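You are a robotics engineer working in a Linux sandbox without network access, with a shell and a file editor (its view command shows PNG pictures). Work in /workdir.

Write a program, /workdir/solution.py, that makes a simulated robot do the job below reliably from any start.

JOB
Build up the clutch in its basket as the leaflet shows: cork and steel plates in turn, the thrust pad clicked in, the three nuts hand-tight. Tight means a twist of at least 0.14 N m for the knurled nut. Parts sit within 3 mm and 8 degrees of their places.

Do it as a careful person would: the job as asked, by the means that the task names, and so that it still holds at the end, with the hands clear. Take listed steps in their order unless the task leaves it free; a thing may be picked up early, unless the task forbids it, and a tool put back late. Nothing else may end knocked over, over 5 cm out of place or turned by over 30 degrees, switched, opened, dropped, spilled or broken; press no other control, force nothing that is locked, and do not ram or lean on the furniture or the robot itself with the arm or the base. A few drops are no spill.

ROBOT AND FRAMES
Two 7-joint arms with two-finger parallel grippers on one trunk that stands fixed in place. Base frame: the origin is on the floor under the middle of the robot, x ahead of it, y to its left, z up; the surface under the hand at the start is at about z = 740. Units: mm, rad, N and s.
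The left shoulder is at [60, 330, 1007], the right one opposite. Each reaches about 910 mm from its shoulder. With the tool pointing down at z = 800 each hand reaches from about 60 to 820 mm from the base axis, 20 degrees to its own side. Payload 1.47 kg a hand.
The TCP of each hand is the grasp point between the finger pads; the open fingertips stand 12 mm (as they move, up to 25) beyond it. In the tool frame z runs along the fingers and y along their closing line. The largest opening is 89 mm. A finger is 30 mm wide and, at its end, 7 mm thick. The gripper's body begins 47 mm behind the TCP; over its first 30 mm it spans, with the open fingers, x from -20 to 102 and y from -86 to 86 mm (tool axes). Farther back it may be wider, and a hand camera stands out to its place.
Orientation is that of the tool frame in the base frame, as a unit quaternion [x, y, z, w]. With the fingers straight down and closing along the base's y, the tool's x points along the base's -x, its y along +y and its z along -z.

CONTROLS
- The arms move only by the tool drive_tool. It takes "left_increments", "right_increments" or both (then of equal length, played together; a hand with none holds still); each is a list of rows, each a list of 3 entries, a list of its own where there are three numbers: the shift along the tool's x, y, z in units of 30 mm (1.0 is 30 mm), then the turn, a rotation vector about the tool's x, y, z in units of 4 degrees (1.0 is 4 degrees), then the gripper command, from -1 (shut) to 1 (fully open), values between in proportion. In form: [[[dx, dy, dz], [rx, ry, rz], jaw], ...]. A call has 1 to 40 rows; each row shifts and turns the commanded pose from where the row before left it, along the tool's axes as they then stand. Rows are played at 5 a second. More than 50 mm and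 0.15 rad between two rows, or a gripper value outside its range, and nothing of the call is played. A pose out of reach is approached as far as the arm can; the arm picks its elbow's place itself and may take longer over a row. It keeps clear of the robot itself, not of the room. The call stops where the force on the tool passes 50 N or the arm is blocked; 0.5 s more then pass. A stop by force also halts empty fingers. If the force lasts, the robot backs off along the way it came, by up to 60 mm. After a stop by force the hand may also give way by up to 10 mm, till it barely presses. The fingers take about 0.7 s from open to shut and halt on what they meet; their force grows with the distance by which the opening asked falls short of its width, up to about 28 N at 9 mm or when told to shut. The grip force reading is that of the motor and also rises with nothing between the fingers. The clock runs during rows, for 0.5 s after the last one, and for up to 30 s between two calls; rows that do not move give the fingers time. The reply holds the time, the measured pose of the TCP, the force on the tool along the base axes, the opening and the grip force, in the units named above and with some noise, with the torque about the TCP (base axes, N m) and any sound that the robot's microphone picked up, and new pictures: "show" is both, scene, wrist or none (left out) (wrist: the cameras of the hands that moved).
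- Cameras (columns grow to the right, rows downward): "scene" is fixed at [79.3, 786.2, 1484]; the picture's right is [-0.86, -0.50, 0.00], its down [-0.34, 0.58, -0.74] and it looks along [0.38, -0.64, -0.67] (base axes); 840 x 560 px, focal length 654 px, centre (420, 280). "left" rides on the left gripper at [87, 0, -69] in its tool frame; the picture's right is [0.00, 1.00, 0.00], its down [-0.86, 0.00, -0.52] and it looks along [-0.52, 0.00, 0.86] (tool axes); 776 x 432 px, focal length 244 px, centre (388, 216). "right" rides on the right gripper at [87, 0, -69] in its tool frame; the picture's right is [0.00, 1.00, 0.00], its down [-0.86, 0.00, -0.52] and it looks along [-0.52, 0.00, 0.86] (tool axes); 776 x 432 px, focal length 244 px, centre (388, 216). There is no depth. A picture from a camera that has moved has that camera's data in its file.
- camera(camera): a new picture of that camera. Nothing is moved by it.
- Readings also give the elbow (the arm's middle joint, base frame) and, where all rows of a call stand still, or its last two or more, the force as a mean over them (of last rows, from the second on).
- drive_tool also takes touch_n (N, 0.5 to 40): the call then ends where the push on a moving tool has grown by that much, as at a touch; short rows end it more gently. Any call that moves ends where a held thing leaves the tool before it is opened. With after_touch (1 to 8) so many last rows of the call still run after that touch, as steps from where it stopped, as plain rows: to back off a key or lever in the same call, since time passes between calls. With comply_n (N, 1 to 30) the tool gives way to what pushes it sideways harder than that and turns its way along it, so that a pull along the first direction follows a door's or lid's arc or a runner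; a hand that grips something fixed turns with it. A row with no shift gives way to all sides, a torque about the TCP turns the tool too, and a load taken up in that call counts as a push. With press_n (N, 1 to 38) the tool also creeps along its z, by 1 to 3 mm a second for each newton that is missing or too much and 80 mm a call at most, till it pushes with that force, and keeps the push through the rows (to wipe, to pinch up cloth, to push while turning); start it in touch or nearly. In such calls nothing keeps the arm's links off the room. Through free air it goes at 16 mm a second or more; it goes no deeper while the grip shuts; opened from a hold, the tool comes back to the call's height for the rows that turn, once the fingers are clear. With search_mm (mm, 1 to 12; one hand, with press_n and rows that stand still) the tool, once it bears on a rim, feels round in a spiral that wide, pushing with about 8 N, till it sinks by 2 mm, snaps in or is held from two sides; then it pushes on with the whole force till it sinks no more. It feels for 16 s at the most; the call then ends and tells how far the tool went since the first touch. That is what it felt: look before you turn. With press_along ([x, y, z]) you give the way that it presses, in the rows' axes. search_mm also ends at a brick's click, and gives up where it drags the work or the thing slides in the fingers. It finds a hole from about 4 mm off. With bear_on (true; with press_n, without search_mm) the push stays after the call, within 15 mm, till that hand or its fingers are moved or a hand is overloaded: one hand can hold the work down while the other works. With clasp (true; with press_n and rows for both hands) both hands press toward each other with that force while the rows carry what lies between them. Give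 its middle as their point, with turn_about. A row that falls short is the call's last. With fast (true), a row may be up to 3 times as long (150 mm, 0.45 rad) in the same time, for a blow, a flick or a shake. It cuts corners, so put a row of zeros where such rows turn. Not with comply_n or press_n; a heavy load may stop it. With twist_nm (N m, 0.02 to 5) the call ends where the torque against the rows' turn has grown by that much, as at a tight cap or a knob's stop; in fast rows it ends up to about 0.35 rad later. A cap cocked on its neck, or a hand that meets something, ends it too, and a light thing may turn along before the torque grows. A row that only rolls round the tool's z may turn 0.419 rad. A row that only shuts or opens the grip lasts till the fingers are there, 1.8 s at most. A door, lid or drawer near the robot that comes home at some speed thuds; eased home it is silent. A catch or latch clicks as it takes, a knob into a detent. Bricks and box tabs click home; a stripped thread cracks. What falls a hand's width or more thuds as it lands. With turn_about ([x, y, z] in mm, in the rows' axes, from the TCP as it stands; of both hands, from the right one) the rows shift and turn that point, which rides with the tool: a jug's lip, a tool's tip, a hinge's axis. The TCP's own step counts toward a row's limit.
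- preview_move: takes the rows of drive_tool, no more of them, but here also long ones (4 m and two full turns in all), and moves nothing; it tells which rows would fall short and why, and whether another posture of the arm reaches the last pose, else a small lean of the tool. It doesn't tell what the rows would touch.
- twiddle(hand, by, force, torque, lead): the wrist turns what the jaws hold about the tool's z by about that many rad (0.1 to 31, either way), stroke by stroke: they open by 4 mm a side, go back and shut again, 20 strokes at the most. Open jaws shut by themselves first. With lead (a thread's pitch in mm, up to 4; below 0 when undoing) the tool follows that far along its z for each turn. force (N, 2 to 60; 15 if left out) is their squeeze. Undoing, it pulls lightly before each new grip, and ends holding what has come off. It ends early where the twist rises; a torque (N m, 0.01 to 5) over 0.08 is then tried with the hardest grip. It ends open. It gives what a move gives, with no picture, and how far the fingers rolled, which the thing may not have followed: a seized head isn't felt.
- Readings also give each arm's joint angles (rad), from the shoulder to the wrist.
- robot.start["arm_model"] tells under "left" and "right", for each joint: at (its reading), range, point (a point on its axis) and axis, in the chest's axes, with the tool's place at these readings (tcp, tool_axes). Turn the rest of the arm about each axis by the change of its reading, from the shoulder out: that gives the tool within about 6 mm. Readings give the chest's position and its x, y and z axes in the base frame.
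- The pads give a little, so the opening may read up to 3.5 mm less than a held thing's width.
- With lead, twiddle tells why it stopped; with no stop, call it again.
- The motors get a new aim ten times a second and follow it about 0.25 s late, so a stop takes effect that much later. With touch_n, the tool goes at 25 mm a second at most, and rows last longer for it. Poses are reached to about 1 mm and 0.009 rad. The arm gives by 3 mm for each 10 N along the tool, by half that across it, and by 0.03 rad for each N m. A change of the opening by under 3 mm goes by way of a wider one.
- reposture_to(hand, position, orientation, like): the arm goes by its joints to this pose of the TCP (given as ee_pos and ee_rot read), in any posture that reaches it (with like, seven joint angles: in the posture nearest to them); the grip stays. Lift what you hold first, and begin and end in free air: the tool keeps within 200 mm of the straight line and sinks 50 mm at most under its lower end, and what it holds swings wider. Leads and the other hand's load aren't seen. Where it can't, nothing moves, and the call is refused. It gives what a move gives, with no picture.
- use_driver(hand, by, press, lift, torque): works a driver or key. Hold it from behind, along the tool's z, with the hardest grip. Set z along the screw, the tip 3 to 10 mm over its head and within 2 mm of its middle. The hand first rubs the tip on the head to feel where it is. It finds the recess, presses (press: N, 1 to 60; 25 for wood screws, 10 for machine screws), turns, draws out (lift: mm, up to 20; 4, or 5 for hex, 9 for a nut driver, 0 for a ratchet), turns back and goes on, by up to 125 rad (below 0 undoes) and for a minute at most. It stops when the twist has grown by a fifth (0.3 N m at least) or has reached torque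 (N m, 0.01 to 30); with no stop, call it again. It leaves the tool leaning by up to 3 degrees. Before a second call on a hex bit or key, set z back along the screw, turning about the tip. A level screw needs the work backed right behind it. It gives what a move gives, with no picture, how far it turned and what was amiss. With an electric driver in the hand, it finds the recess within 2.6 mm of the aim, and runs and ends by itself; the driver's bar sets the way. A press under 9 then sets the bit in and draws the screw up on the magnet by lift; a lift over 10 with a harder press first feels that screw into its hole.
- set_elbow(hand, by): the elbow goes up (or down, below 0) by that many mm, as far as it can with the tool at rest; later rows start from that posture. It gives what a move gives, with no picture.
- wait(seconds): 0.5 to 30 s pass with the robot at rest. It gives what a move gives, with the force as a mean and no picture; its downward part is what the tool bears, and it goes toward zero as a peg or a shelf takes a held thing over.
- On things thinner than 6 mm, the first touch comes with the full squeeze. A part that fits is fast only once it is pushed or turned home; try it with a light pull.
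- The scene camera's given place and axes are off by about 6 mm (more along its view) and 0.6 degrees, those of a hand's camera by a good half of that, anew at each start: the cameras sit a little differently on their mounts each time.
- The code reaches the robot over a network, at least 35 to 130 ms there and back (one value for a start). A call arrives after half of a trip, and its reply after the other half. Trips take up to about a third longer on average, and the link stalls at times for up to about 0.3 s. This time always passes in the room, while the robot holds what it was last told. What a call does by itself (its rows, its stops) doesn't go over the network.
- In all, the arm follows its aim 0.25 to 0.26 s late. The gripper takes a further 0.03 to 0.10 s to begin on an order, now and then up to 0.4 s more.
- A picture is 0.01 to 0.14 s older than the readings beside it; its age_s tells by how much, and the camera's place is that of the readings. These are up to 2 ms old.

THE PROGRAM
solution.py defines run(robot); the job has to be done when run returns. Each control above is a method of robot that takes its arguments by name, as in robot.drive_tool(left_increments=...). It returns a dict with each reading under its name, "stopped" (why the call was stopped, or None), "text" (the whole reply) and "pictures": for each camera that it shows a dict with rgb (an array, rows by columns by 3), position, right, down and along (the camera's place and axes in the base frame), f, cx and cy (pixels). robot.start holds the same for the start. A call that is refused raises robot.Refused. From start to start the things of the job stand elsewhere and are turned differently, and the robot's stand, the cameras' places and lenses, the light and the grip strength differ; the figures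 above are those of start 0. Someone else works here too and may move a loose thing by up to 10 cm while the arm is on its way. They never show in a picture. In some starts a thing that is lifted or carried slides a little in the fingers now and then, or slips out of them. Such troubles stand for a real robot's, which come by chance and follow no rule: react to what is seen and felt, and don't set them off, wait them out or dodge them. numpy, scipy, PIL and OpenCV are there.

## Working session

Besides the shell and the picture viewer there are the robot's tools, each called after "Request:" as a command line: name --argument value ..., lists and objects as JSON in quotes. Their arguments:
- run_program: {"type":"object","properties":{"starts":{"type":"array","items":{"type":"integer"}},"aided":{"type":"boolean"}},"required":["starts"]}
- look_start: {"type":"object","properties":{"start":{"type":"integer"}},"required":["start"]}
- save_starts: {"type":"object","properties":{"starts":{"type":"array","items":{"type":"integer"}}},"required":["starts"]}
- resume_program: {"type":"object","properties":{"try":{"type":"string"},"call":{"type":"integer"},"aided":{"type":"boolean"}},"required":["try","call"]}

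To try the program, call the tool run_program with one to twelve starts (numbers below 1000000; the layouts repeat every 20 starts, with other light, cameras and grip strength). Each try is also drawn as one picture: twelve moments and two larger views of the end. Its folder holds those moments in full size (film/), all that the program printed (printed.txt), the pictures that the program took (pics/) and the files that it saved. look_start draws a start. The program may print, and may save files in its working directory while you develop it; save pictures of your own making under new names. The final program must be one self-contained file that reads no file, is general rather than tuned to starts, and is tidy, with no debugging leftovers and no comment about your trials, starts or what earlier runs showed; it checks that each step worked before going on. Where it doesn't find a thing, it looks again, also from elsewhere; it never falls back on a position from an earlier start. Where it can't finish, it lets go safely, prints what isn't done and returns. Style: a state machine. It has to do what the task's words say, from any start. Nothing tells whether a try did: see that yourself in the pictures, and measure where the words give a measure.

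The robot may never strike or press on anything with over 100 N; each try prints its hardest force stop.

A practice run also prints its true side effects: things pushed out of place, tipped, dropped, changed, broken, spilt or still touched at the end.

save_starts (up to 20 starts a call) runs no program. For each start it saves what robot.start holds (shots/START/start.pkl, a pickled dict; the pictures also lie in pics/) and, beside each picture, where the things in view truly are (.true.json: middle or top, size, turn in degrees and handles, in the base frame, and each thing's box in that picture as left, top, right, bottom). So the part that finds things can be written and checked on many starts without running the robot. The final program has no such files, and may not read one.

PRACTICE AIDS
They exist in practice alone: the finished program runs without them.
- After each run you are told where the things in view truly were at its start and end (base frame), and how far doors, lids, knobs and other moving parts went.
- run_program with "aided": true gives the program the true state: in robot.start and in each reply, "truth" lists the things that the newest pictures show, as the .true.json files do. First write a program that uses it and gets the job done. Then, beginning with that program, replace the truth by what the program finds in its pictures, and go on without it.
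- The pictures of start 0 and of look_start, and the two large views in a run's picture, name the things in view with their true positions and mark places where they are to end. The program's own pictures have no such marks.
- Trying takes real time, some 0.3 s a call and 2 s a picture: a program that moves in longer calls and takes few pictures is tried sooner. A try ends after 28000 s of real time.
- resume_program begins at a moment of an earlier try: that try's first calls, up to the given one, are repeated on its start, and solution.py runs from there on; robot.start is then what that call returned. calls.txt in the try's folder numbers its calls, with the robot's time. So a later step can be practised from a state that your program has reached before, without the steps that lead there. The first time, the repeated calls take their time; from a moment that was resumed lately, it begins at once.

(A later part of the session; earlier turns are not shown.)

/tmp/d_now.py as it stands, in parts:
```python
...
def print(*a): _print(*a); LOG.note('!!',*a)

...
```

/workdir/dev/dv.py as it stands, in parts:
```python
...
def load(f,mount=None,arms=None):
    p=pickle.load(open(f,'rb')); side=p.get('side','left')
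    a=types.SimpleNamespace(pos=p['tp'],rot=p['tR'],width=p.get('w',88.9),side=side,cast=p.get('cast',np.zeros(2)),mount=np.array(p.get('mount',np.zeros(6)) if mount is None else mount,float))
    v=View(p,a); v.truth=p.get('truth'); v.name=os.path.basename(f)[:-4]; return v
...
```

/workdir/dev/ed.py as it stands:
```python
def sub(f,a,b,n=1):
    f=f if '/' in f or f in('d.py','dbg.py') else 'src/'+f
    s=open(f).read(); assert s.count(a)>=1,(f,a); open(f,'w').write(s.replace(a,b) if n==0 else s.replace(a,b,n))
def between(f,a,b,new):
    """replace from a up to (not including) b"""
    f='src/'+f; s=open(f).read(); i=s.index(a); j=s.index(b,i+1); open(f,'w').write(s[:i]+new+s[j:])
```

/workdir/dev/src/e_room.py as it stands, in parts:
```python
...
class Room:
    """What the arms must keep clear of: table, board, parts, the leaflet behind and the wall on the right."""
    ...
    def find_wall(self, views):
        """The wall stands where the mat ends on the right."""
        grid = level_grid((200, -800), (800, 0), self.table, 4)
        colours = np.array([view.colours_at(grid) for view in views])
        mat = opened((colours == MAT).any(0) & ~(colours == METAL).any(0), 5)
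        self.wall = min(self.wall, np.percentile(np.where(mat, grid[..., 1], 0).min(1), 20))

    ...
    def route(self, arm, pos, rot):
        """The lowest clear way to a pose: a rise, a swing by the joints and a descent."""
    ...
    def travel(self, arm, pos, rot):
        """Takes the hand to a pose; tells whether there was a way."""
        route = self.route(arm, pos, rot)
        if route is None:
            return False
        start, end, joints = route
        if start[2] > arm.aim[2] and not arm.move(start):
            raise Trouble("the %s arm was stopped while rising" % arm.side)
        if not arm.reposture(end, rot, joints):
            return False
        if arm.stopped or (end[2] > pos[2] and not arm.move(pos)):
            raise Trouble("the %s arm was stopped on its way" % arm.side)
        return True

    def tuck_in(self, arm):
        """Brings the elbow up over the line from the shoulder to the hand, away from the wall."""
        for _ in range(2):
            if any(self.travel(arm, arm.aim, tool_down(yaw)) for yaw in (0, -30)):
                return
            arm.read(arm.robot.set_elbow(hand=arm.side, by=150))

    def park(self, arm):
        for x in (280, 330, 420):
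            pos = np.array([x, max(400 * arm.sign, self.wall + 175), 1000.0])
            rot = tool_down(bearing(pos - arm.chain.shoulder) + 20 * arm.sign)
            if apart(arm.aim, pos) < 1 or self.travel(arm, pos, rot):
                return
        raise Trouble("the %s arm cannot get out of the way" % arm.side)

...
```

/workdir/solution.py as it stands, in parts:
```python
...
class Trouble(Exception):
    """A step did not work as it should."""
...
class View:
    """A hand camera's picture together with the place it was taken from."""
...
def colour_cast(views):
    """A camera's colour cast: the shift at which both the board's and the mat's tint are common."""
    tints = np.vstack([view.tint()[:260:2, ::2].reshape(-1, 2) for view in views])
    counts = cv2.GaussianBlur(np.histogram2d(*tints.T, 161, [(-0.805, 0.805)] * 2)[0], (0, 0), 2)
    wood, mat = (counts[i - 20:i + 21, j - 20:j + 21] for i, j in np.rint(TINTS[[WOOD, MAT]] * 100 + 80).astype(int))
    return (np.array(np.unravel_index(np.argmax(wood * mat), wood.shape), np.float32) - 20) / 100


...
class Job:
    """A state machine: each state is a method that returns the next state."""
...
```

```bash
cd /workdir/dev; cat src/c_spot.py src/d_fit.py
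```

```text
# ---------------------------------------------------------------- the parts, and spotting them

# colour and band (inner and outer radius) as seen from above; height, and usual level over the table
Kind = namedtuple("Kind", "name colour inner outer height level")
BASKET = Kind("basket", METAL, 0, 55, 64, 55)
WASHER = Kind("thrust washer", BRASS, 12.5, 21, 4, 22)
HUB = Kind("hub", METAL, 0, 49, 58, 18)
CORK_PLATE = Kind("cork plate", CORK, 35.5, 49, 3, 22)
STEEL_PLATE = Kind("steel plate", METAL, 35, 49, 2, 21)
PRESSURE_PLATE = Kind("pressure plate", METAL, 0, 49, 18, 20)
PAD = Kind("thrust pad", BRASS, 0, 8, 15, 15)
SPRING = Kind("spring", RED, 0, 7, 20, 15)
NUT = Kind("nut", METAL, 0, 9.5, 11, 13)
SMALL = (PAD, SPRING, NUT)
KINDS = (BASKET, WASHER, HUB, CORK_PLATE, STEEL_PLATE, PRESSURE_PLATE) + SMALL


def band_mean(image, seen, inner, outer):
    """Mean of the image over a band round each pixel, and the share of the band that is seen."""
    span = np.arange(-math.ceil(outer), math.ceil(outer) + 1)
    radius = np.hypot(*np.meshgrid(span, span))
    band = ((radius >= inner) & (radius <= outer)).astype(np.float32)
    share, total = (cv2.filter2D(i.astype(np.float32), -1, band / band.sum(), borderType=cv2.BORDER_CONSTANT)
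                    for i in (seen, image * seen))
    return total / np.maximum(share, 0.05), share


def spot(view, kind, table):
    """Places in one view that look like this kind of part, as (score, point) pairs."""
    gap = 1.0 if kind.outer < 15 else 2.0
    reach = min(300.0, 1.4 * (view.place[2] - table) + kind.outer)
    grid = level_grid(view.place - reach, view.place + reach, table + kind.level, gap)
    colours = view.colours_at(grid)
    seen, match = colours != HIDDEN, colours == kind.colour

    def mean(image, inner, outer):
        return band_mean(image, seen, inner / gap, outer / gap)

    score, share = mean(match, kind.inner + 2 if kind.inner else 0, kind.outer - 2)
    if kind is BASKET:
        score = score * np.minimum(mean(colours == BLUE, 52, 80)[0] / 0.1, 1)
    else:
        around = mean(match, kind.outer + 6, kind.outer + 12)[0]
        score -= np.maximum(around, mean(match, 0, kind.inner - 5)[0]) if kind.inner else around
    if kind in (HUB, PRESSURE_PLATE):
        bright = np.log(view.sample(view.shades[..., 1], view.project(grid)) + 1)
        rough = mean(np.abs(bright - cv2.blur(bright, (5, 5))), 28, 38)[0]
        score *= np.clip(0.5 + (rough - 0.02) * (50 if kind is HUB else -50), 0.4, 1)
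        score -= 3 * mean(colours == BLUE, 50, 75)[0]
    score[(share < 0.8) | (view.slant(grid) > 1.15)] = 0
    width = int(kind.outer / gap) * 2 + 1
    peaks = (score > 0.3) & (score >= cv2.dilate(score, np.ones((width, width), np.uint8)))
    return list(zip(score[peaks], grid[peaks]))


def gather(views, kind, table):
    """The likely places of this kind of part over several views, the best first."""
    found = [(score / (1 + 0.3 * view.slant(point) ** 2), point)
             for view in views for score, point in spot(view, kind, table)]
    places = []
    for score, point in sorted(found, key=lambda pair: -pair[0]):
        if all(apart(point, other) > 1.2 * kind.outer + 7 for _, other in places):
            places.append((score, point))
    return places


# ---------------------------------------------------------------- measuring by edges


class Pose(namedtuple("Pose", "pos rot")):
    """The middle of a part's underside, and its axes."""

    @property
    def yaw(self):
        return bearing(self.rot[:, 0])

    @property
    def axis(self):
        return self.rot[:, 2]

    @property
    def tilt(self):
        return math.degrees(math.acos(np.clip(self.rot[2, 2], -1, 1)))

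    def point(self, local):
        return local @ self.rot.T + self.pos

    def moved(self, change):
        """Shifted by the first three entries, spun by the fourth, tipped by the last two."""
        change = np.r_[change, np.zeros(6 - len(change))]
        return Pose(self.pos + change[:3], self.rot @ turn(change[[4, 5, 3]]))

    def reversed(self, height):
        """The same place taken up, but with top and underside exchanged."""
        return Pose(self.point(UP * height), self.rot @ turn([180, 0, 0]))

    def within(self, pos, rot):
        """This pose in the given frame."""
        return Pose(rot.T @ (self.pos - pos), rot.T @ self.rot)

    def beyond(self, pos, rot):
        """This pose, given in that frame, in the base frame."""
        return Pose(rot @ self.pos + pos, rot @ self.rot)


# An edge model has a row per sample: the point, the edge's direction, the height of the wall
# that falls away to its right (below 0: to its left), and the radius of a post whose outline it is.


def arc(radius, z, wall, start=0, end=360, centre=(0, 0), gap=2.0):
    count = max(2, round(math.radians(end - start) * radius / gap))
    angles = np.radians(start + (end - start) * (np.arange(count) + 0.5) / count)
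    return np.array([(centre[0] + radius * c, centre[1] + radius * s, z, -s, c, 0, wall, 0)
                     for c, s in zip(np.cos(angles), np.sin(angles))])


def line(start, end, wall, bulge=0, gap=0.7):
    way = np.subtract(end, start)
    count = max(2, round(np.linalg.norm(way) / gap))
    return np.array([(*(start + way * (i + 0.5) / count), *unit(way), wall, bulge) for i in range(count)])


def flanks(inner, outer, half_width, z, wall):
    """The two sides of a tab that points along x; with a wall below 0, of a slot."""
    return np.vstack([line((inner, side * half_width, z), (outer, side * half_width, z), -side * wall)
                      for side in (1, -1)])


def post(x, radius, low, high):
    return np.vstack([line((x, 0, low), (x, 0, high), 0, side * radius, 1.5) for side in (1, -1)])


def repeat(count, *pieces, first=0):
    rows = np.vstack(pieces)
    turns = [spin(first + 360 * i / count).T for i in range(count)]
    return np.vstack([np.c_[rows[:, :3] @ t, rows[:, 3:6] @ t, rows[:, 6:]] for t in turns])


def edge_points(view, model, pose):
    """Where a model's edges lie in the base frame, as seen from this view."""
    points, ways = pose.point(model[:, :3]), model[:, 3:6] @ pose.rot.T
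    if model[:, 7].any():
        points = points + model[:, 7:] * unit(np.cross(ways, view.place - points))
    return points, ways


def edge_pixels(view, model, pose):
    """A model's edge pixels, their normals, and which of them show as one clean edge."""
    points, ways = edge_points(view, model, pose)
    pixels = view.project(points)
    along = unit(view.project(points + 0.1 * ways) - pixels)
    normals = np.c_[along[:, 1], -along[:, 0]]
    facing = (np.cross(ways, pose.axis) * (view.place - points)).sum(1) * model[:, 6] > 0
    foot = view.project(points - np.abs(model[:, 6:7]) * pose.axis)
    wall = np.abs(((foot - pixels) * normals).sum(1)) * facing
    free = view.sample(view.covered, pixels, smooth=False, outside=1) == 0
    return pixels, normals, free & ((wall < 0.7) | (wall > 4))


def find_edges(view, image, pixels, normals, reach):
    """The strongest edge within reach along each normal: how far off it is, and how strong."""
    steps = np.arange(-reach - 0.75, reach + 0.76, 0.25)
    profile = view.sample(image, pixels[:, None] + normals[:, None] * steps[:, None])
    slope = np.linalg.norm((profile[:, 4:] - profile[:, :-4]).reshape(len(pixels), len(steps) - 4, -1), axis=2)
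    before, here, after = slope[:, :-2], slope[:, 1:-1], slope[:, 2:]
    steps = steps[3:-3]
    peaks = here * (here >= before) * (here >= after)
    best = np.arange(len(pixels)), np.argmax(peaks * np.exp(-(steps / (1.2 * reach)) ** 2), axis=1)
    bend = np.minimum(before[best] - 2 * here[best] + after[best], -1e-6)
    return steps[best[1]] + 0.125 * np.clip((before[best] - after[best]) / bend, -2, 2), peaks[best]


def fit(views, model, pose, reaches, tipping=False, images=None, calibrate=False):
    """Moves a model onto the pictures' edges. Gives the pose and the share of edges that agree."""
    count, share = 6 if tipping else 4, 0.0
    for reach in reaches:
        marks, tried = [], 0
        for view, image in zip(views, images or [view.shades for view in views]):
            pixels, normals, clean = edge_pixels(view, model, pose)
            offsets, strength = find_edges(view, image, pixels, normals, reach)
            good = clean & (strength > 4)
            marks.append((view, model[good], (pixels + normals * offsets[:, None])[good], normals[good]))
            tried += clean.sum()
        if sum(len(mark[1]) for mark in marks) < 20:
            return pose, 0.0

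        def misses(change):
            moved, parts = pose.moved(change[:count]), [0.05 * change]
            for view, rows, pixels, normals in marks:
                if calibrate:
                    view.remount(view.arm.mount + change[count:])
                parts.append(((view.project(edge_points(view, rows, moved)[0]) - pixels) * normals).sum(1))
            return np.concatenate(parts)

        best = least_squares(misses, np.zeros(count + 6 * calibrate), loss="soft_l1",
                             f_scale=0.15 * reach, xtol=1e-3, ftol=1e-4)
        share = (np.abs(misses(best.x)[len(best.x):]) < 0.7).sum() / tried
        pose = pose.moved(best.x[:count])
        if calibrate:
            views[0].arm.mount = views[0].arm.mount + best.x[count:]
    return pose, share


def edge_score(views, model, pose):
    """How well a model's edges show in the pictures at this pose, from 0 to 1."""
    scores = []
    for view in views:
        pixels, normals, clean = edge_pixels(view, model, pose)
        sides = view.sample(view.shades, pixels[:, None] + normals[:, None] * np.array([[1.0], [-1.0]]))
        contrast = np.linalg.norm(sides[:, 0] - sides[:, 1], axis=1)[clean]
        scores.append(contrast / (contrast + 20))
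    scores = np.concatenate(scores)
    return scores.mean() if len(scores) else 0.0


def scan(views, model, pose, changes):
    """The best of several poses near a given one."""
    return max((pose.moved(change) for change in changes), key=lambda p: edge_score(views, model, p))


def spins(start, end, step=1.5):
    return [(0, 0, 0, angle) for angle in np.arange(start, end, step)]
```

```bash
cd /workdir/dev; cat > e.py <<'E'
from ed import *
sub('e_room.py','''            raise Trouble("the %s arm was stopped while rising" % arm.side)
''','''            raise Trouble("the %s arm could not rise: %s" % (arm.side, arm.stopped))
''')
sub('e_room.py','''            raise Trouble("the %s arm was stopped on its way" % arm.side)
''','''            raise Trouble("the %s arm did not arrive: %s" % (arm.side, arm.stopped))
''')
E
python3 e.py; ./mk.sh; python3 lint.py | grep -v "^unused [a-z]* in\|LOG"; rm -rf src_v4; cp -r src src_v4; cp ../solution.py final_v4.py; grep -n "truth\|open(\|pickle" ../solution.py; wc -l ../solution.py
cat > q.py <<'E'
from dv import *
class Rob:
    class Refused(Exception): pass
    def __init__(s,st): s.start=st; s.n=0
    def set_elbow(s,**k): s.n+=1; return s.start
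def sim_travel(room,arm,pos,rot):
    r=room.route(arm,pos,rot)
    if r is None: return False
    arm.aim,arm.aim_rot,arm.joints=np.array(pos),rot,r[2]; arm.pos,arm.rot=arm.aim,rot
    return True
Room.travel=sim_travel
bad=0;n=0
for d in sorted(glob.glob('/workdir/shots/*'),key=lambda d:int(d.split('/')[-1])):
    st=pickle.load(open(d+'/start.pkl','rb')); st.setdefault('stopped',None); st.setdefault('text','')
    j=Job(Rob(st)); R,L=j.right,j.left
    v=View(st['pictures']['right'],R); R.cast=colour_cast([v]); j.room.find_wall([v])
    j.room.tuck_in(R); n+=1
    try: j.room.park(R)
    except Trouble: bad+=1; print('BAD',d)
    if j.robot.n: print(d,j.robot.n)
print(n,bad)
E
python3 q.py
```

```text
unused globals {'run'}
unused methods {'__init__'}
undefined self. set()
long []
1712 ../solution.py
86 0
```

Request:
run_program --starts '[201,203,206,208,212,213,214,217,218,205,210,215]' --aided false

```text
start 201: the program ran to its end; ended at 1534 s after 1091 calls; force stops 0; side effects: none; picture: runs/030_start201/film.png
truly, at the start (base frame, mm): clutch basket middle [450.0, 120.0, 784.0], turned -90.0 degrees; thrust washer middle [508.0, 220.0, 762.0], turned -90.0 degrees; clutch hub middle [245.0, 158.0, 781.0], turned -26.0 degrees; cork plate middle [315.0, 310.0, 761.0], turned -60.0 degrees; steel plate middle [315.0, -70.0, 761.0], turned -78.0 degrees; cork plate middle [465.0, 310.0, 761.0], turned -63.0 degrees; steel plate middle [465.0, -70.0, 761.0], turned -107.0 degrees; cork plate middle [315.0, 450.0, 761.0], turned -57.0 degrees; steel plate middle [465.0, -210.0, 761.0], turned -40.0 degrees; cork plate middle [465.0, 450.0, 761.0], turned -61.0 degrees; pressure plate middle [248.0, -270.0, 758.0], turned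 69.0 degrees; clutch spring middle [205.0, 70.0, 750.0], turned 149.0 degrees; clutch spring middle [205.0, 422.0, 750.0], turned 179.0 degrees; clutch spring middle [347.0, 64.0, 762.0], turned 53.0 degrees; thrust pad middle [574.0, 15.0, 747.0], turned -129.0 degrees; knurled nut middle [204.0, -28.0, 745.0], turned 141.0 degrees
truly, at the end (base frame, mm): clutch basket middle [450.0, 120.0, 784.0], turned -90.0 degrees; clutch hub middle [450.0, 120.0, 819.0], turned -90.0 degrees; cork plate middle [450.0, 120.0, 807.0], turned 150.0 degrees; pressure plate middle [450.0, 120.0, 818.0], turned -90.0 degrees; clutch spring middle [450.0, 142.0, 827.0], turned -81.0 degrees; clutch spring middle [468.0, 110.0, 827.0], turned 50.0 degrees; clutch spring middle [432.0, 110.0, 827.0], turned 173.0 degrees; thrust pad middle [450.0, 120.0, 827.0], turned 65.0 degrees; knurled nut middle [432.0, 110.0, 842.0], turned 102.0 degrees; knurled nut middle [450.0, 141.0, 842.0], turned 34.0 degrees; knurled nut middle [468.0, 110.0, 842.0], turned 106.0 degrees; clutch parts board middle [390.0, 120.0, 750.0], turned -90.0 degrees
The clutch is built up.

start 203: the program ran to its end; ended at 1562 s after 1176 calls; force stops 0; side effects: none; picture: runs/030_start203/film.png
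truly, at the start (base frame, mm): clutch basket middle [500.0, 70.0, 784.0], turned -90.0 degrees; thrust washer middle [558.0, 170.0, 762.0], turned -90.0 degrees; clutch hub middle [293.0, 61.0, 781.0], turned -108.0 degrees; cork plate middle [365.0, 260.0, 761.0], turned -60.0 degrees; steel plate middle [365.0, -120.0, 761.0], turned -78.0 degrees; cork plate middle [515.0, 260.0, 761.0], turned -63.0 degrees; steel plate middle [515.0, -120.0, 761.0], turned -107.0 degrees; cork plate middle [365.0, 400.0, 761.0], turned -57.0 degrees; steel plate middle [515.0, -260.0, 761.0], turned -40.0 degrees; cork plate middle [515.0, 400.0, 761.0], turned -61.0 degrees; pressure plate middle [365.0, -260.0, 769.0], turned -75.0 degrees; clutch spring middle [269.0, 412.0, 750.0], turned 115.0 degrees; clutch spring middle [248.0, -59.0, 750.0], turned -81.0 degrees; clutch spring middle [393.0, 47.0, 762.0], turned 113.0 degrees; thrust pad middle [395.0, 80.0, 759.0], turned 159.0 degrees; knurled nut middle [272.0, -327.0, 745.0], turned 136.0 degrees
truly, at the end (base frame, mm): clutch basket middle [500.0, 70.0, 784.0], turned -90.0 degrees; clutch hub middle [500.0, 70.0, 819.0], turned -89.0 degrees; cork plate middle [500.0, 70.0, 799.0], turned -150.0 degrees; cork plate middle [500.0, 70.0, 803.0], turned 150.0 degrees; cork plate middle [500.0, 70.0, 794.0], turned -30.0 degrees; cork plate middle [500.0, 70.0, 807.0], turned 150.0 degrees; pressure plate middle [500.0, 70.0, 818.0], turned 31.0 degrees; clutch spring middle [482.0, 59.0, 827.0], turned 54.0 degrees; clutch spring middle [499.0, 90.0, 827.0], turned 9.0 degrees; clutch spring middle [518.0, 60.0, 827.0], turned -37.0 degrees; thrust pad middle [500.0, 70.0, 827.0], turned -66.0 degrees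; knurled nut middle [518.0, 60.0, 842.0], turned -34.0 degrees; knurled nut middle [499.0, 91.0, 842.0], turned 75.0 degrees; knurled nut middle [482.0, 59.0, 842.0], turned 96.0 degrees; clutch parts board middle [440.0, 70.0, 750.0], turned -90.0 degrees
Trouble: the thrust pad is not where it was seen
The clutch is built up.

start 206: the program ran to its end; ended at 1537 s after 1102 calls; force stops 0; side effects: none; picture: runs/030_start206/film.png
truly, at the start (base frame, mm): clutch basket middle [500.0, 120.0, 784.0], turned -90.0 degrees; thrust washer middle [558.0, 220.0, 762.0], turned -90.0 degrees; clutch hub middle [348.0, 120.0, 781.0], turned -70.0 degrees; cork plate middle [365.0, 310.0, 761.0], turned -60.0 degrees; steel plate middle [365.0, -70.0, 761.0], turned -78.0 degrees; cork plate middle [515.0, 310.0, 761.0], turned -63.0 degrees; steel plate middle [515.0, -70.0, 761.0], turned -107.0 degrees; cork plate middle [365.0, 450.0, 761.0], turned -57.0 degrees; steel plate middle [515.0, -210.0, 761.0], turned -40.0 degrees; cork plate middle [515.0, 450.0, 761.0], turned -61.0 degrees; pressure plate middle [365.0, -210.0, 769.0], turned -75.0 degrees; clutch spring middle [436.0, 14.0, 762.0], turned -14.0 degrees; clutch spring middle [256.0, 232.0, 750.0], turned -98.0 degrees; clutch spring middle [458.0, 210.0, 762.0], turned 177.0 degrees; thrust pad middle [608.0, 52.0, 747.0], turned -172.0 degrees; knurled nut middle [254.0, 54.0, 745.0], turned -45.0 degrees
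truly, at the end (base frame, mm): clutch basket middle [500.0, 120.0, 784.0], turned -90.0 degrees; clutch hub middle [499.0, 120.0, 819.0], turned -89.0 degrees; cork plate middle [500.0, 120.0, 803.0], turned 150.0 degrees; cork plate middle [499.0, 120.0, 807.0], turned 150.0 degrees; pressure plate middle [499.0, 120.0, 818.0], turned -89.0 degrees; clutch spring middle [481.0, 109.0, 827.0], turned 107.0 degrees; clutch spring middle [518.0, 109.0, 827.0], turned -22.0 degrees; clutch spring middle [499.0, 140.0, 827.0], turned 177.0 degrees; thrust pad middle [499.0, 120.0, 827.0], turned -92.0 degrees; knurled nut middle [499.0, 141.0, 842.0], turned -72.0 degrees; knurled nut middle [518.0, 109.0, 842.0], turned -151.0 degrees; knurled nut middle [481.0, 109.0, 842.0], turned -168.0 degrees; clutch parts board middle [440.0, 120.0, 750.0], turned -90.0 degrees
Trouble: the thrust washer did not stay in the fingers
Trouble: the left arm did not arrive: stopped (left hand): the held thing left the tool; the commanded pose is now the measured one
Trouble: the left arm did not arrive: stopped (left hand): the held thing left the tool; the commanded pose is now the measured one
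The clutch is built up.

start 208: the program ran to its end; ended at 1789 s after 1341 calls; force stops 0; side effects: none; picture: runs/030_start208/film.png
truly, at the start (base frame, mm): clutch basket middle [617.0, 41.0, 784.0], turned 105.0 degrees; thrust washer middle [658.0, 170.0, 762.0], turned -90.0 degrees; clutch hub middle [395.0, 31.0, 781.0], turned -108.0 degrees; cork plate middle [465.0, 260.0, 761.0], turned -60.0 degrees; steel plate middle [465.0, -120.0, 761.0], turned -78.0 degrees; cork plate middle [615.0, 260.0, 761.0], turned -63.0 degrees; steel plate middle [615.0, -120.0, 761.0], turned -107.0 degrees; cork plate middle [465.0, 400.0, 761.0], turned -57.0 degrees; steel plate middle [615.0, -260.0, 761.0], turned -40.0 degrees; cork plate middle [615.0, 400.0, 761.0], turned -61.0 degrees; pressure plate middle [461.0, -285.0, 763.0], turned 17.0 degrees; clutch spring middle [416.0, 132.0, 762.0], turned 136.0 degrees; clutch spring middle [508.0, 47.0, 762.0], turned -70.0 degrees; clutch spring middle [366.0, 331.0, 750.0], turned -178.0 degrees; thrust pad middle [720.0, -234.0, 747.0], turned -167.0 degrees; knurled nut middle [704.0, -77.0, 751.0], turned -80.0 degrees
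truly, at the end (base frame, mm): clutch basket middle [617.0, 41.0, 784.0], turned 105.0 degrees; clutch hub middle [617.0, 41.0, 819.0], turned -133.0 degrees; cork plate middle [617.0, 41.0, 807.0], turned -134.0 degrees; pressure plate middle [617.0, 41.0, 818.0], turned -131.0 degrees; clutch spring middle [597.0, 46.0, 827.0], turned -149.0 degrees; clutch spring middle [624.0, 22.0, 827.0], turned 125.0 degrees; clutch spring middle [631.0, 57.0, 827.0], turned 138.0 degrees; thrust pad middle [617.0, 41.0, 827.0], turned 169.0 degrees; knurled nut middle [624.0, 21.0, 842.0], turned -37.0 degrees; knurled nut middle [597.0, 46.0, 842.0], turned -114.0 degrees; knurled nut middle [632.0, 57.0, 842.0], turned -123.0 degrees
Trouble: the left arm did not arrive: stopped (left hand): the held thing left the tool; the commanded pose is now the measured one
Trouble: the left arm did not arrive: stopped (left hand): the held thing left the tool; the commanded pose is now the measured one
Trouble: the thrust pad has slipped out of the fingers
Trouble: the nut offers no grip within reach
Trouble: the nut has been moved
The clutch is built up.

start 212: the program ran to its end; ended at 1431 s after 1011 calls; force stops 0; side effects: none; picture: runs/030_start212/film.png
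truly, at the start (base frame, mm): clutch basket middle [602.0, 123.0, 784.0], turned -90.0 degrees; thrust washer middle [660.0, 223.0, 762.0], turned -90.0 degrees; clutch hub middle [451.0, 122.0, 781.0], turned -70.0 degrees; cork plate middle [467.0, 312.0, 761.0], turned -60.0 degrees; steel plate middle [468.0, -68.0, 761.0], turned -78.0 degrees; cork plate middle [617.0, 313.0, 761.0], turned -63.0 degrees; steel plate middle [618.0, -67.0, 761.0], turned -107.0 degrees; cork plate middle [466.0, 452.0, 761.0], turned -57.0 degrees; steel plate middle [619.0, -207.0, 761.0], turned -40.0 degrees; cork plate middle [616.0, 453.0, 761.0], turned -61.0 degrees; pressure plate middle [468.0, -313.0, 755.0], turned 74.0 degrees; clutch spring middle [362.0, 83.0, 750.0], turned -74.0 degrees; clutch spring middle [351.0, 203.0, 750.0], turned 65.0 degrees; clutch spring middle [553.0, 36.0, 762.0], turned 9.0 degrees; thrust pad middle [379.0, -52.0, 747.0], turned 94.0 degrees; knurled nut middle [439.0, -151.0, 757.0], turned 144.0 degrees
truly, at the end (base frame, mm): clutch basket middle [603.0, 123.0, 784.0], turned -90.0 degrees; clutch hub middle [603.0, 123.0, 819.0], turned -90.0 degrees; cork plate middle [603.0, 123.0, 803.0], turned 150.0 degrees; cork plate middle [602.0, 123.0, 799.0], turned -89.0 degrees; cork plate middle [603.0, 123.0, 807.0], turned -149.0 degrees; pressure plate middle [603.0, 123.0, 818.0], turned -90.0 degrees; clutch spring middle [585.0, 113.0, 827.0], turned 45.0 degrees; clutch spring middle [602.0, 144.0, 827.0], turned 156.0 degrees; clutch spring middle [621.0, 113.0, 827.0], turned 119.0 degrees; thrust pad middle [603.0, 123.0, 827.0], turned 126.0 degrees; knurled nut middle [585.0, 113.0, 842.0], turned 162.0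 degrees; knurled nut middle [621.0, 113.0, 842.0], turned 36.0 degrees; knurled nut middle [603.0, 144.0, 842.0], turned 133.0 degrees
The clutch is built up.

start 213: the program ran to its end; ended at 1860 s after 1340 calls; force stops 0; side effects: none; picture: runs/030_start213/film.png
truly, at the start (base frame, mm): clutch basket middle [500.0, 70.0, 784.0], turned -90.0 degrees; thrust washer middle [558.0, 170.0, 762.0], turned -90.0 degrees; clutch hub middle [348.0, 70.0, 781.0], turned -70.0 degrees; cork plate middle [365.0, 260.0, 761.0], turned -60.0 degrees; steel plate middle [365.0, -120.0, 761.0], turned -78.0 degrees; cork plate middle [515.0, 260.0, 761.0], turned -63.0 degrees; steel plate middle [515.0, -120.0, 761.0], turned -107.0 degrees; cork plate middle [365.0, 400.0, 761.0], turned -57.0 degrees; steel plate middle [515.0, -260.0, 761.0], turned -40.0 degrees; cork plate middle [515.0, 400.0, 761.0], turned -61.0 degrees; pressure plate middle [365.0, -260.0, 769.0], turned -75.0 degrees; clutch spring middle [255.0, 88.0, 750.0], turned -174.0 degrees; clutch spring middle [403.0, -40.0, 762.0], turned 2.0 degrees; clutch spring middle [265.0, 207.0, 750.0], turned -152.0 degrees; thrust pad middle [260.0, -142.0, 747.0], turned -100.0 degrees; knurled nut middle [273.0, -217.0, 745.0], turned 76.0 degrees
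truly, at the end (base frame, mm): clutch basket middle [500.0, 70.0, 784.0], turned -90.0 degrees; clutch hub middle [500.0, 70.0, 819.0], turned -90.0 degrees; cork plate middle [500.0, 70.0, 803.0], turned 150.0 degrees; cork plate middle [500.0, 70.0, 807.0], turned 150.0 degrees; pressure plate middle [501.0, 70.0, 818.0], turned 31.0 degrees; clutch spring middle [500.0, 91.0, 827.0], turned -24.0 degrees; clutch spring middle [482.0, 60.0, 827.0], turned 123.0 degrees; clutch spring middle [518.0, 60.0, 827.0], turned -73.0 degrees; thrust pad middle [501.0, 70.0, 827.0], turned -112.0 degrees; knurled nut middle [501.0, 91.0, 842.0], turned -53.0 degrees; knurled nut middle [519.0, 60.0, 842.0], turned -177.0 degrees; knurled nut middle [482.0, 60.0, 842.0], turned 54.0 degrees; clutch parts board middle [440.0, 70.0, 750.0], turned -90.0 degrees
Trouble: the steel plate has slipped out of the fingers
Trouble: the left arm did not arrive: stopped (left hand): the held thing left the tool; the commanded pose is now the measured one
The clutch is built up.

start 214: the program ran to its end; ended at 1505 s after 1040 calls; force stops 0; side effects: none; picture: runs/030_start214/film.png
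truly, at the start (base frame, mm): clutch basket middle [500.0, 120.0, 784.0], turned -90.0 degrees; thrust washer middle [558.0, 220.0, 762.0], turned -90.0 degrees; clutch hub middle [341.0, 142.0, 781.0], turned 1.0 degrees; cork plate middle [365.0, 310.0, 761.0], turned -60.0 degrees; steel plate middle [365.0, -70.0, 761.0], turned -78.0 degrees; cork plate middle [515.0, 310.0, 761.0], turned -63.0 degrees; steel plate middle [515.0, -70.0, 761.0], turned -107.0 degrees; cork plate middle [365.0, 450.0, 761.0], turned -57.0 degrees; steel plate middle [515.0, -210.0, 761.0], turned -40.0 degrees; cork plate middle [515.0, 450.0, 761.0], turned -61.0 degrees; pressure plate middle [360.0, -270.0, 762.0], turned 144.0 degrees; clutch spring middle [250.0, 50.0, 750.0], turned -3.0 degrees; clutch spring middle [439.0, 26.0, 762.0], turned 162.0 degrees; clutch spring middle [606.0, 33.0, 750.0], turned 147.0 degrees; thrust pad middle [617.0, -171.0, 747.0], turned -56.0 degrees; knurled nut middle [287.0, 33.0, 757.0], turned 28.0 degrees
truly, at the end (base frame, mm): clutch basket middle [500.0, 120.0, 784.0], turned -90.0 degrees; clutch hub middle [500.0, 120.0, 819.0], turned 31.0 degrees; cork plate middle [500.0, 120.0, 794.0], turned -150.0 degrees; cork plate middle [500.0, 120.0, 803.0], turned 150.0 degrees; cork plate middle [500.0, 120.0, 807.0], turned 150.0 degrees; pressure plate middle [500.0, 120.0, 818.0], turned 31.0 degrees; clutch spring middle [499.0, 141.0, 827.0], turned 137.0 degrees; clutch spring middle [482.0, 110.0, 827.0], turned -77.0 degrees; clutch spring middle [518.0, 110.0, 827.0], turned 16.0 degrees; thrust pad middle [500.0, 120.0, 827.0], turned -11.0 degrees; knurled nut middle [500.0, 141.0, 842.0], turned 88.0 degrees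; knurled nut middle [482.0, 109.0, 842.0], turned 166.0 degrees; knurled nut middle [519.0, 110.0, 842.0], turned -101.0 degrees; clutch parts board middle [440.0, 120.0, 750.0], turned -90.0 degrees
The clutch is built up.

start 217: the program ran to its end; ended at 1483 s after 1112 calls; force stops 0; side effects: none; picture: runs/030_start217/film.png
truly, at the start (base frame, mm): clutch basket middle [550.0, 70.0, 784.0], turned -90.0 degrees; thrust washer middle [608.0, 170.0, 762.0], turned -90.0 degrees; clutch hub middle [398.0, 70.0, 781.0], turned -70.0 degrees; cork plate middle [415.0, 260.0, 761.0], turned -60.0 degrees; steel plate middle [415.0, -120.0, 761.0], turned -78.0 degrees; cork plate middle [565.0, 260.0, 761.0], turned -63.0 degrees; steel plate middle [565.0, -120.0, 761.0], turned -107.0 degrees; cork plate middle [415.0, 400.0, 761.0], turned -57.0 degrees; steel plate middle [565.0, -260.0, 761.0], turned -40.0 degrees; cork plate middle [565.0, 400.0, 761.0], turned -61.0 degrees; pressure plate middle [339.0, -316.0, 757.0], turned -54.0 degrees; clutch spring middle [319.0, 344.0, 750.0], turned 49.0 degrees; clutch spring middle [310.0, 155.0, 750.0], turned -116.0 degrees; clutch spring middle [660.0, 147.0, 750.0], turned 52.0 degrees; thrust pad middle [325.0, -23.0, 747.0], turned -73.0 degrees; knurled nut middle [322.0, -122.0, 745.0], turned 25.0 degrees
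truly, at the end (base frame, mm): clutch basket middle [550.0, 70.0, 784.0], turned -90.0 degrees; clutch hub middle [550.0, 70.0, 819.0], turned -88.0 degrees; cork plate middle [550.0, 70.0, 807.0], turned 151.0 degrees; cork plate middle [550.0, 70.0, 803.0], turned 151.0 degrees; pressure plate middle [550.0, 70.0, 818.0], turned -88.0 degrees; clutch spring middle [549.0, 91.0, 827.0], turned -171.0 degrees; clutch spring middle [533.0, 59.0, 827.0], turned 5.0 degrees; clutch spring middle [569.0, 60.0, 827.0], turned -83.0 degrees; thrust pad middle [550.0, 70.0, 827.0], turned -163.0 degrees; knurled nut middle [532.0, 59.0, 842.0], turned -130.0 degrees; knurled nut middle [569.0, 60.0, 842.0], turned -151.0 degrees; knurled nut middle [550.0, 91.0, 842.0], turned -3.0 degrees
Trouble: the nut is not where it was seen
The clutch is built up.

start 218: the program ran to its end; ended at 1429 s after 1050 calls; force stops 0; side effects: none; picture: runs/030_start218/film.png
truly, at the start (base frame, mm): clutch basket middle [500.0, 120.0, 784.0], turned -90.0 degrees; thrust washer middle [558.0, 220.0, 762.0], turned -90.0 degrees; clutch hub middle [297.0, 123.0, 781.0], turned 121.0 degrees; cork plate middle [365.0, 310.0, 761.0], turned -60.0 degrees; steel plate middle [365.0, -70.0, 761.0], turned -78.0 degrees; cork plate middle [515.0, 310.0, 761.0], turned -63.0 degrees; steel plate middle [515.0, -70.0, 761.0], turned -107.0 degrees; cork plate middle [365.0, 450.0, 761.0], turned -57.0 degrees; steel plate middle [515.0, -210.0, 761.0], turned -40.0 degrees; cork plate middle [515.0, 450.0, 761.0], turned -61.0 degrees; pressure plate middle [300.0, -266.0, 759.0], turned 100.0 degrees; clutch spring middle [503.0, 20.0, 762.0], turned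 109.0 degrees; clutch spring middle [358.0, 212.0, 762.0], turned -90.0 degrees; clutch spring middle [611.0, 395.0, 750.0], turned 124.0 degrees; thrust pad middle [606.0, 157.0, 747.0], turned 62.0 degrees; knurled nut middle [252.0, 20.0, 745.0], turned -21.0 degrees
truly, at the end (base frame, mm): clutch basket middle [500.0, 120.0, 784.0], turned -90.0 degrees; clutch hub middle [500.0, 120.0, 819.0], turned 30.0 degrees; cork plate middle [500.0, 120.0, 794.0], turned 30.0 degrees; cork plate middle [500.0, 120.0, 803.0], turned 150.0 degrees; cork plate middle [500.0, 120.0, 799.0], turned 150.0 degrees; cork plate middle [500.0, 120.0, 807.0], turned -150.0 degrees; pressure plate middle [500.0, 120.0, 818.0], turned -90.0 degrees; clutch spring middle [482.0, 110.0, 827.0], turned -136.0 degrees; clutch spring middle [500.0, 141.0, 827.0], turned -84.0 degrees; clutch spring middle [518.0, 110.0, 827.0], turned 8.0 degrees; thrust pad middle [500.0, 120.0, 827.0], turned 1.0 degrees; knurled nut middle [500.0, 141.0, 842.0], turned -45.0 degrees; knurled nut middle [518.0, 110.0, 842.0], turned -43.0 degrees; knurled nut middle [482.0, 110.0, 842.0], turned 103.0 degrees; clutch parts board middle [440.0, 120.0, 750.0], turned -90.0 degrees
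The clutch is built up.

start 205: the program ran to its end; ended at 1622 s after 1191 calls; force stops 0; side effects: none; picture: runs/030_start205/film.png
truly, at the start (base frame, mm): clutch basket middle [550.0, 70.0, 784.0], turned -90.0 degrees; thrust washer middle [608.0, 170.0, 762.0], turned -90.0 degrees; clutch hub middle [398.0, 70.0, 781.0], turned -70.0 degrees; cork plate middle [415.0, 260.0, 761.0], turned -60.0 degrees; steel plate middle [415.0, -120.0, 761.0], turned -78.0 degrees; cork plate middle [565.0, 260.0, 761.0], turned -63.0 degrees; steel plate middle [565.0, -120.0, 761.0], turned -107.0 degrees; cork plate middle [415.0, 400.0, 761.0], turned -57.0 degrees; steel plate middle [565.0, -260.0, 761.0], turned -40.0 degrees; cork plate middle [565.0, 400.0, 761.0], turned -61.0 degrees; pressure plate middle [415.0, -260.0, 769.0], turned -75.0 degrees; clutch spring middle [305.0, 187.0, 750.0], turned 117.0 degrees; clutch spring middle [576.0, -27.0, 762.0], turned 156.0 degrees; clutch spring middle [307.0, 304.0, 750.0], turned -134.0 degrees; thrust pad middle [641.0, 17.0, 759.0], turned -83.0 degrees; knurled nut middle [393.0, -37.0, 757.0], turned 72.0 degrees
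truly, at the end (base frame, mm): clutch basket middle [550.0, 70.0, 784.0], turned -90.0 degrees; clutch hub middle [550.0, 70.0, 819.0], turned -90.0 degrees; cork plate middle [550.0, 70.0, 794.0], turned -150.0 degrees; cork plate middle [550.0, 70.0, 807.0], turned 150.0 degrees; cork plate middle [550.0, 71.0, 799.0], turned 150.0 degrees; cork plate middle [550.0, 70.0, 803.0], turned 150.0 degrees; pressure plate middle [550.0, 70.0, 818.0], turned -89.0 degrees; clutch spring middle [549.0, 91.0, 827.0], turned -142.0 degrees; clutch spring middle [568.0, 60.0, 827.0], turned 27.0 degrees; clutch spring middle [532.0, 60.0, 827.0], turned 166.0 degrees; thrust pad middle [550.0, 70.0, 827.0], turned -132.0 degrees; knurled nut middle [568.0, 60.0, 842.0], turned 104.0 degrees; knurled nut middle [549.0, 91.0, 842.0], turned -32.0 degrees; knurled nut middle [532.0, 59.0, 842.0], turned 106.0 degrees
Trouble: the thrust pad is not where it was seen
Trouble: the nut has been moved
The clutch is built up.

start 210: the program ran to its end; ended at 1461 s after 1075 calls; force stops 0; side effects: none; picture: runs/030_start210/film.png
truly, at the start (base frame, mm): clutch basket middle [650.0, 170.0, 784.0], turned -90.0 degrees; thrust washer middle [708.0, 270.0, 762.0], turned -90.0 degrees; clutch hub middle [512.0, 181.0, 781.0], turned -166.0 degrees; cork plate middle [515.0, 360.0, 761.0], turned -60.0 degrees; steel plate middle [515.0, -20.0, 761.0], turned -78.0 degrees; cork plate middle [665.0, 360.0, 761.0], turned -63.0 degrees; steel plate middle [665.0, -20.0, 761.0], turned -107.0 degrees; cork plate middle [515.0, 500.0, 761.0], turned -57.0 degrees; steel plate middle [665.0, -160.0, 761.0], turned -40.0 degrees; cork plate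 middle [665.0, 500.0, 761.0], turned -61.0 degrees; pressure plate middle [521.0, -228.0, 761.0], turned 175.0 degrees; clutch spring middle [405.0, 280.0, 750.0], turned -144.0 degrees; clutch spring middle [638.0, 84.0, 762.0], turned -94.0 degrees; clutch spring middle [412.0, 404.0, 750.0], turned -130.0 degrees; thrust pad middle [761.0, -106.0, 747.0], turned 54.0 degrees; knurled nut middle [405.0, 159.0, 745.0], turned 144.0 degrees
truly, at the end (base frame, mm): clutch basket middle [650.0, 170.0, 784.0], turned -90.0 degrees; clutch hub middle [650.0, 170.0, 819.0], turned 31.0 degrees; cork plate middle [650.0, 170.0, 794.0], turned -150.0 degrees; cork plate middle [650.0, 170.0, 803.0], turned 150.0 degrees; cork plate middle [650.0, 170.0, 799.0], turned 150.0 degrees; cork plate middle [650.0, 170.0, 807.0], turned 150.0 degrees; pressure plate middle [651.0, 170.0, 818.0], turned -88.0 degrees; clutch spring middle [669.0, 160.0, 827.0], turned -173.0 degrees; clutch spring middle [633.0, 159.0, 827.0], turned -124.0 degrees; clutch spring middle [650.0, 191.0, 827.0], turned -130.0 degrees; thrust pad middle [651.0, 170.0, 827.0], turned 175.0 degrees; knurled nut middle [632.0, 159.0, 842.0], turned 125.0 degrees; knurled nut middle [650.0, 191.0, 842.0], turned -123.0 degrees; knurled nut middle [668.0, 160.0, 842.0], turned 128.0 degrees
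The clutch is built up.

start 215: the program ran to its end; ended at 1550 s after 1105 calls; force stops 0; side effects: none; picture: runs/030_start215/film.png
truly, at the start (base frame, mm): clutch basket middle [458.0, 75.0, 784.0], turned -90.0 degrees; thrust washer middle [516.0, 175.0, 762.0], turned -90.0 degrees; clutch hub middle [306.0, 75.0, 781.0], turned -70.0 degrees; cork plate middle [324.0, 265.0, 761.0], turned -60.0 degrees; steel plate middle [323.0, -115.0, 761.0], turned -78.0 degrees; cork plate middle [474.0, 265.0, 761.0], turned -63.0 degrees; steel plate middle [473.0, -115.0, 761.0], turned -107.0 degrees; cork plate middle [324.0, 405.0, 761.0], turned -57.0 degrees; steel plate middle [473.0, -255.0, 761.0], turned -40.0 degrees; cork plate middle [474.0, 405.0, 761.0], turned -61.0 degrees; pressure plate middle [261.0, -333.0, 757.0], turned 137.0 degrees; clutch spring middle [207.0, 288.0, 750.0], turned -165.0 degrees; clutch spring middle [198.0, 8.0, 750.0], turned 111.0 degrees; clutch spring middle [223.0, -3.0, 747.0], turned -110.0 degrees; thrust pad middle [428.0, 158.0, 759.0], turned -2.0 degrees; knurled nut middle [270.0, -17.0, 757.0], turned -90.0 degrees
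truly, at the end (base frame, mm): clutch basket middle [458.0, 75.0, 784.0], turned -90.0 degrees; clutch hub middle [458.0, 75.0, 819.0], turned -90.0 degrees; cork plate middle [458.0, 75.0, 794.0], turned -150.0 degrees; cork plate middle [458.0, 75.0, 803.0], turned 150.0 degrees; cork plate middle [458.0, 75.0, 799.0], turned -30.0 degrees; cork plate middle [458.0, 75.0, 807.0], turned 150.0 degrees; pressure plate middle [458.0, 74.0, 818.0], turned 151.0 degrees; clutch spring middle [476.0, 64.0, 827.0], turned -78.0 degrees; clutch spring middle [440.0, 64.0, 827.0], turned 67.0 degrees; clutch spring middle [458.0, 96.0, 827.0], turned -62.0 degrees; thrust pad middle [458.0, 74.0, 827.0], turned -122.0 degrees; knurled nut middle [458.0, 96.0, 842.0], turned -41.0 degrees; knurled nut middle [476.0, 64.0, 842.0], turned -68.0 degrees; knurled nut middle [440.0, 64.0, 842.0], turned -138.0 degrees; clutch parts board middle [398.0, 75.0, 750.0], turned -90.0 degrees
The clutch is built up.
```

```bash
cd /workdir/runs; ls 030_start208 030_start208/film; ls 030_start208/pics | wc -l; ls 030_start208/pics | tail -8; head -12 030_start208/calls.txt | cut -c1-250; grep -n "twist" 030_start208/calls.txt | tail -5 | cut -c1-300; python3 -c "
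import cv2,glob
for f in glob.glob('030_start208/film/*')+['030_start208/film.png']: print(f,cv2.imread(f).shape)"
```

```text
030_start208:
calls.txt
film
film.png
pics
printed.txt
solution.py

030_start208/film:
00_0s.png
01_53s.png
02_100s.png
03_168s.png
04_264s.png
05_406s.png
06_632s.png
07_779s.png
08_964s.png
09_1185s.png
10_1460s.png
11_1789s.png
562
990_right.json
990_right.png
992_right.json
992_right.png
994_right.json
994_right.png
998_left.json
998_left.png
1 0.1 s camera
2 2.0 s reposture_to
3 3.6 s reposture_to
4 4.8 s reposture_to
5 4.8 s camera
6 5.7 s drive_tool
7 7.0 s reposture_to
8 7.0 s camera
9 8.4 s reposture_to
10 8.5 s camera
11 10.4 s reposture_to
12 10.4 s camera
030_start208/film/03_168s.png (400, 640, 3)
030_start208/film/11_1789s.png (400, 640, 3)
030_start208/film/02_100s.png (400, 640, 3)
030_start208/film/08_964s.png (400, 640, 3)
030_start208/film/07_779s.png (400, 640, 3)
030_start208/film/09_1185s.png (400, 640, 3)
030_start208/film/06_632s.png (400, 640, 3)
030_start208/film/00_0s.png (400, 640, 3)
030_start208/film/05_406s.png (400, 640, 3)
030_start208/film/10_1460s.png (400, 640, 3)
030_start208/film/01_53s.png (400, 640, 3)
030_start208/film/04_264s.png (400, 640, 3)
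030_start208/film.png (1000, 1280, 3)
```

View /workdir/runs/030_start208/film.png

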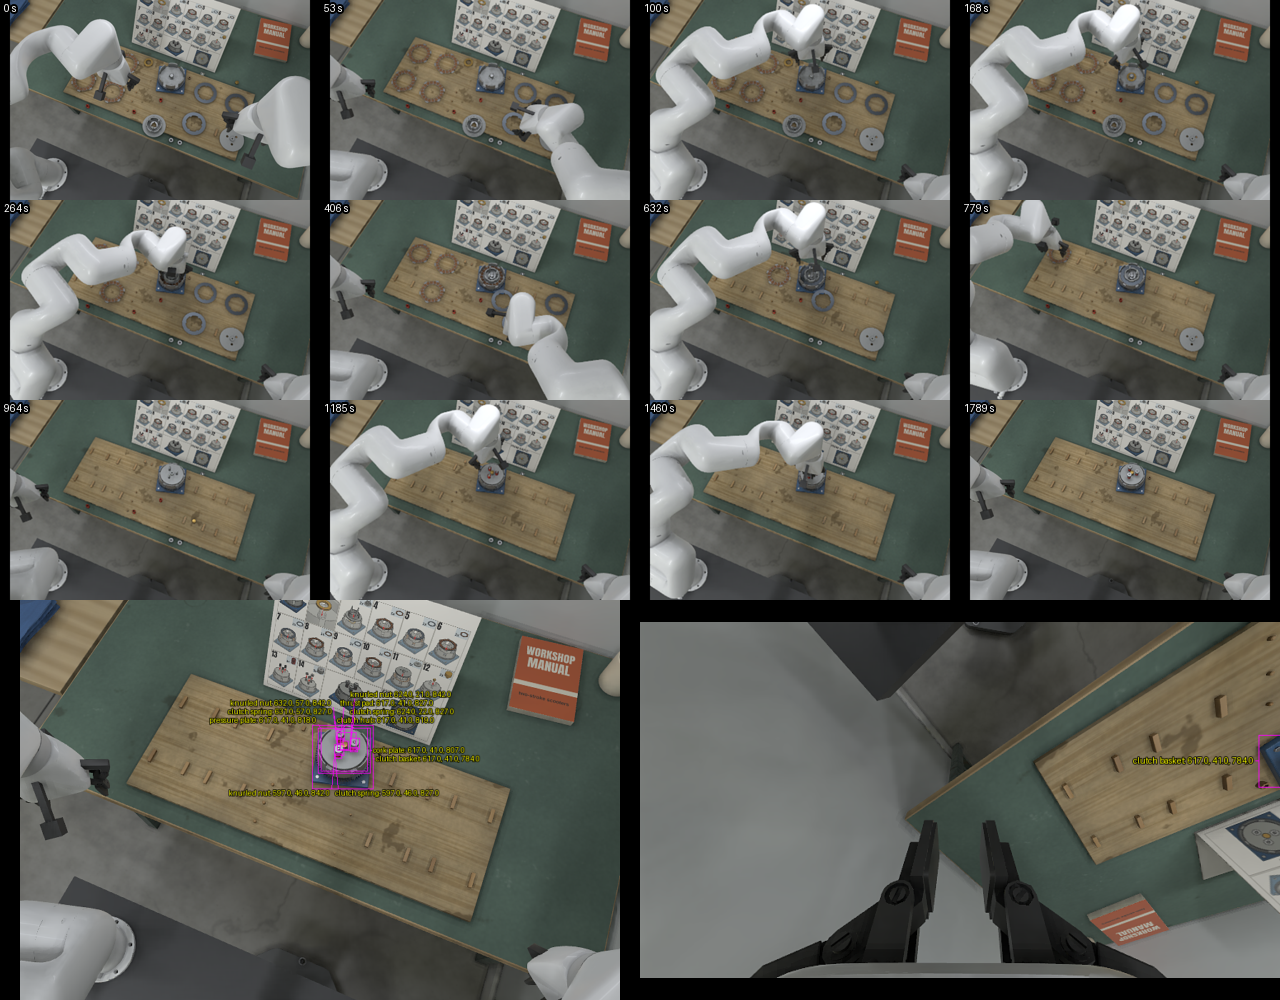

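```bash
cd /workdir/dev; cat > q.py <<'E'
import cv2,glob,numpy as np,os
S=[201,203,206,208,212,213,214,217,218,205,210,215]
def grid(ims,c): return np.vstack([np.hstack(ims[i:i+c]) for i in range(0,len(ims),c)])
A=[];B=[]
for s in S:
    d=f'/workdir/runs/030_start{s}'
    im=cv2.imread(sorted(glob.glob(d+'/film/*'))[-1]); im=cv2.resize(im[30:370,40:620],(510,299),interpolation=cv2.INTER_AREA); cv2.putText(im,str(s),(4,16),0,.6,(0,255,255),2); A.append(im)
    f=max(glob.glob(d+'/pics/*_left.png'),key=lambda f:int(os.path.basename(f).split('_')[0])); im=cv2.imread(f)[120:380,258:518]; im=cv2.resize(im,(380,380),interpolation=cv2.INTER_CUBIC); cv2.putText(im,str(s),(4,16),0,.6,(0,255,255),2); B.append(im)
cv2.imwrite('/workdir/v/a.png',grid(A,3)); cv2.imwrite('/workdir/v/b.png',grid(B,4))
E
python3 q.py
```

```text
(no output)
```

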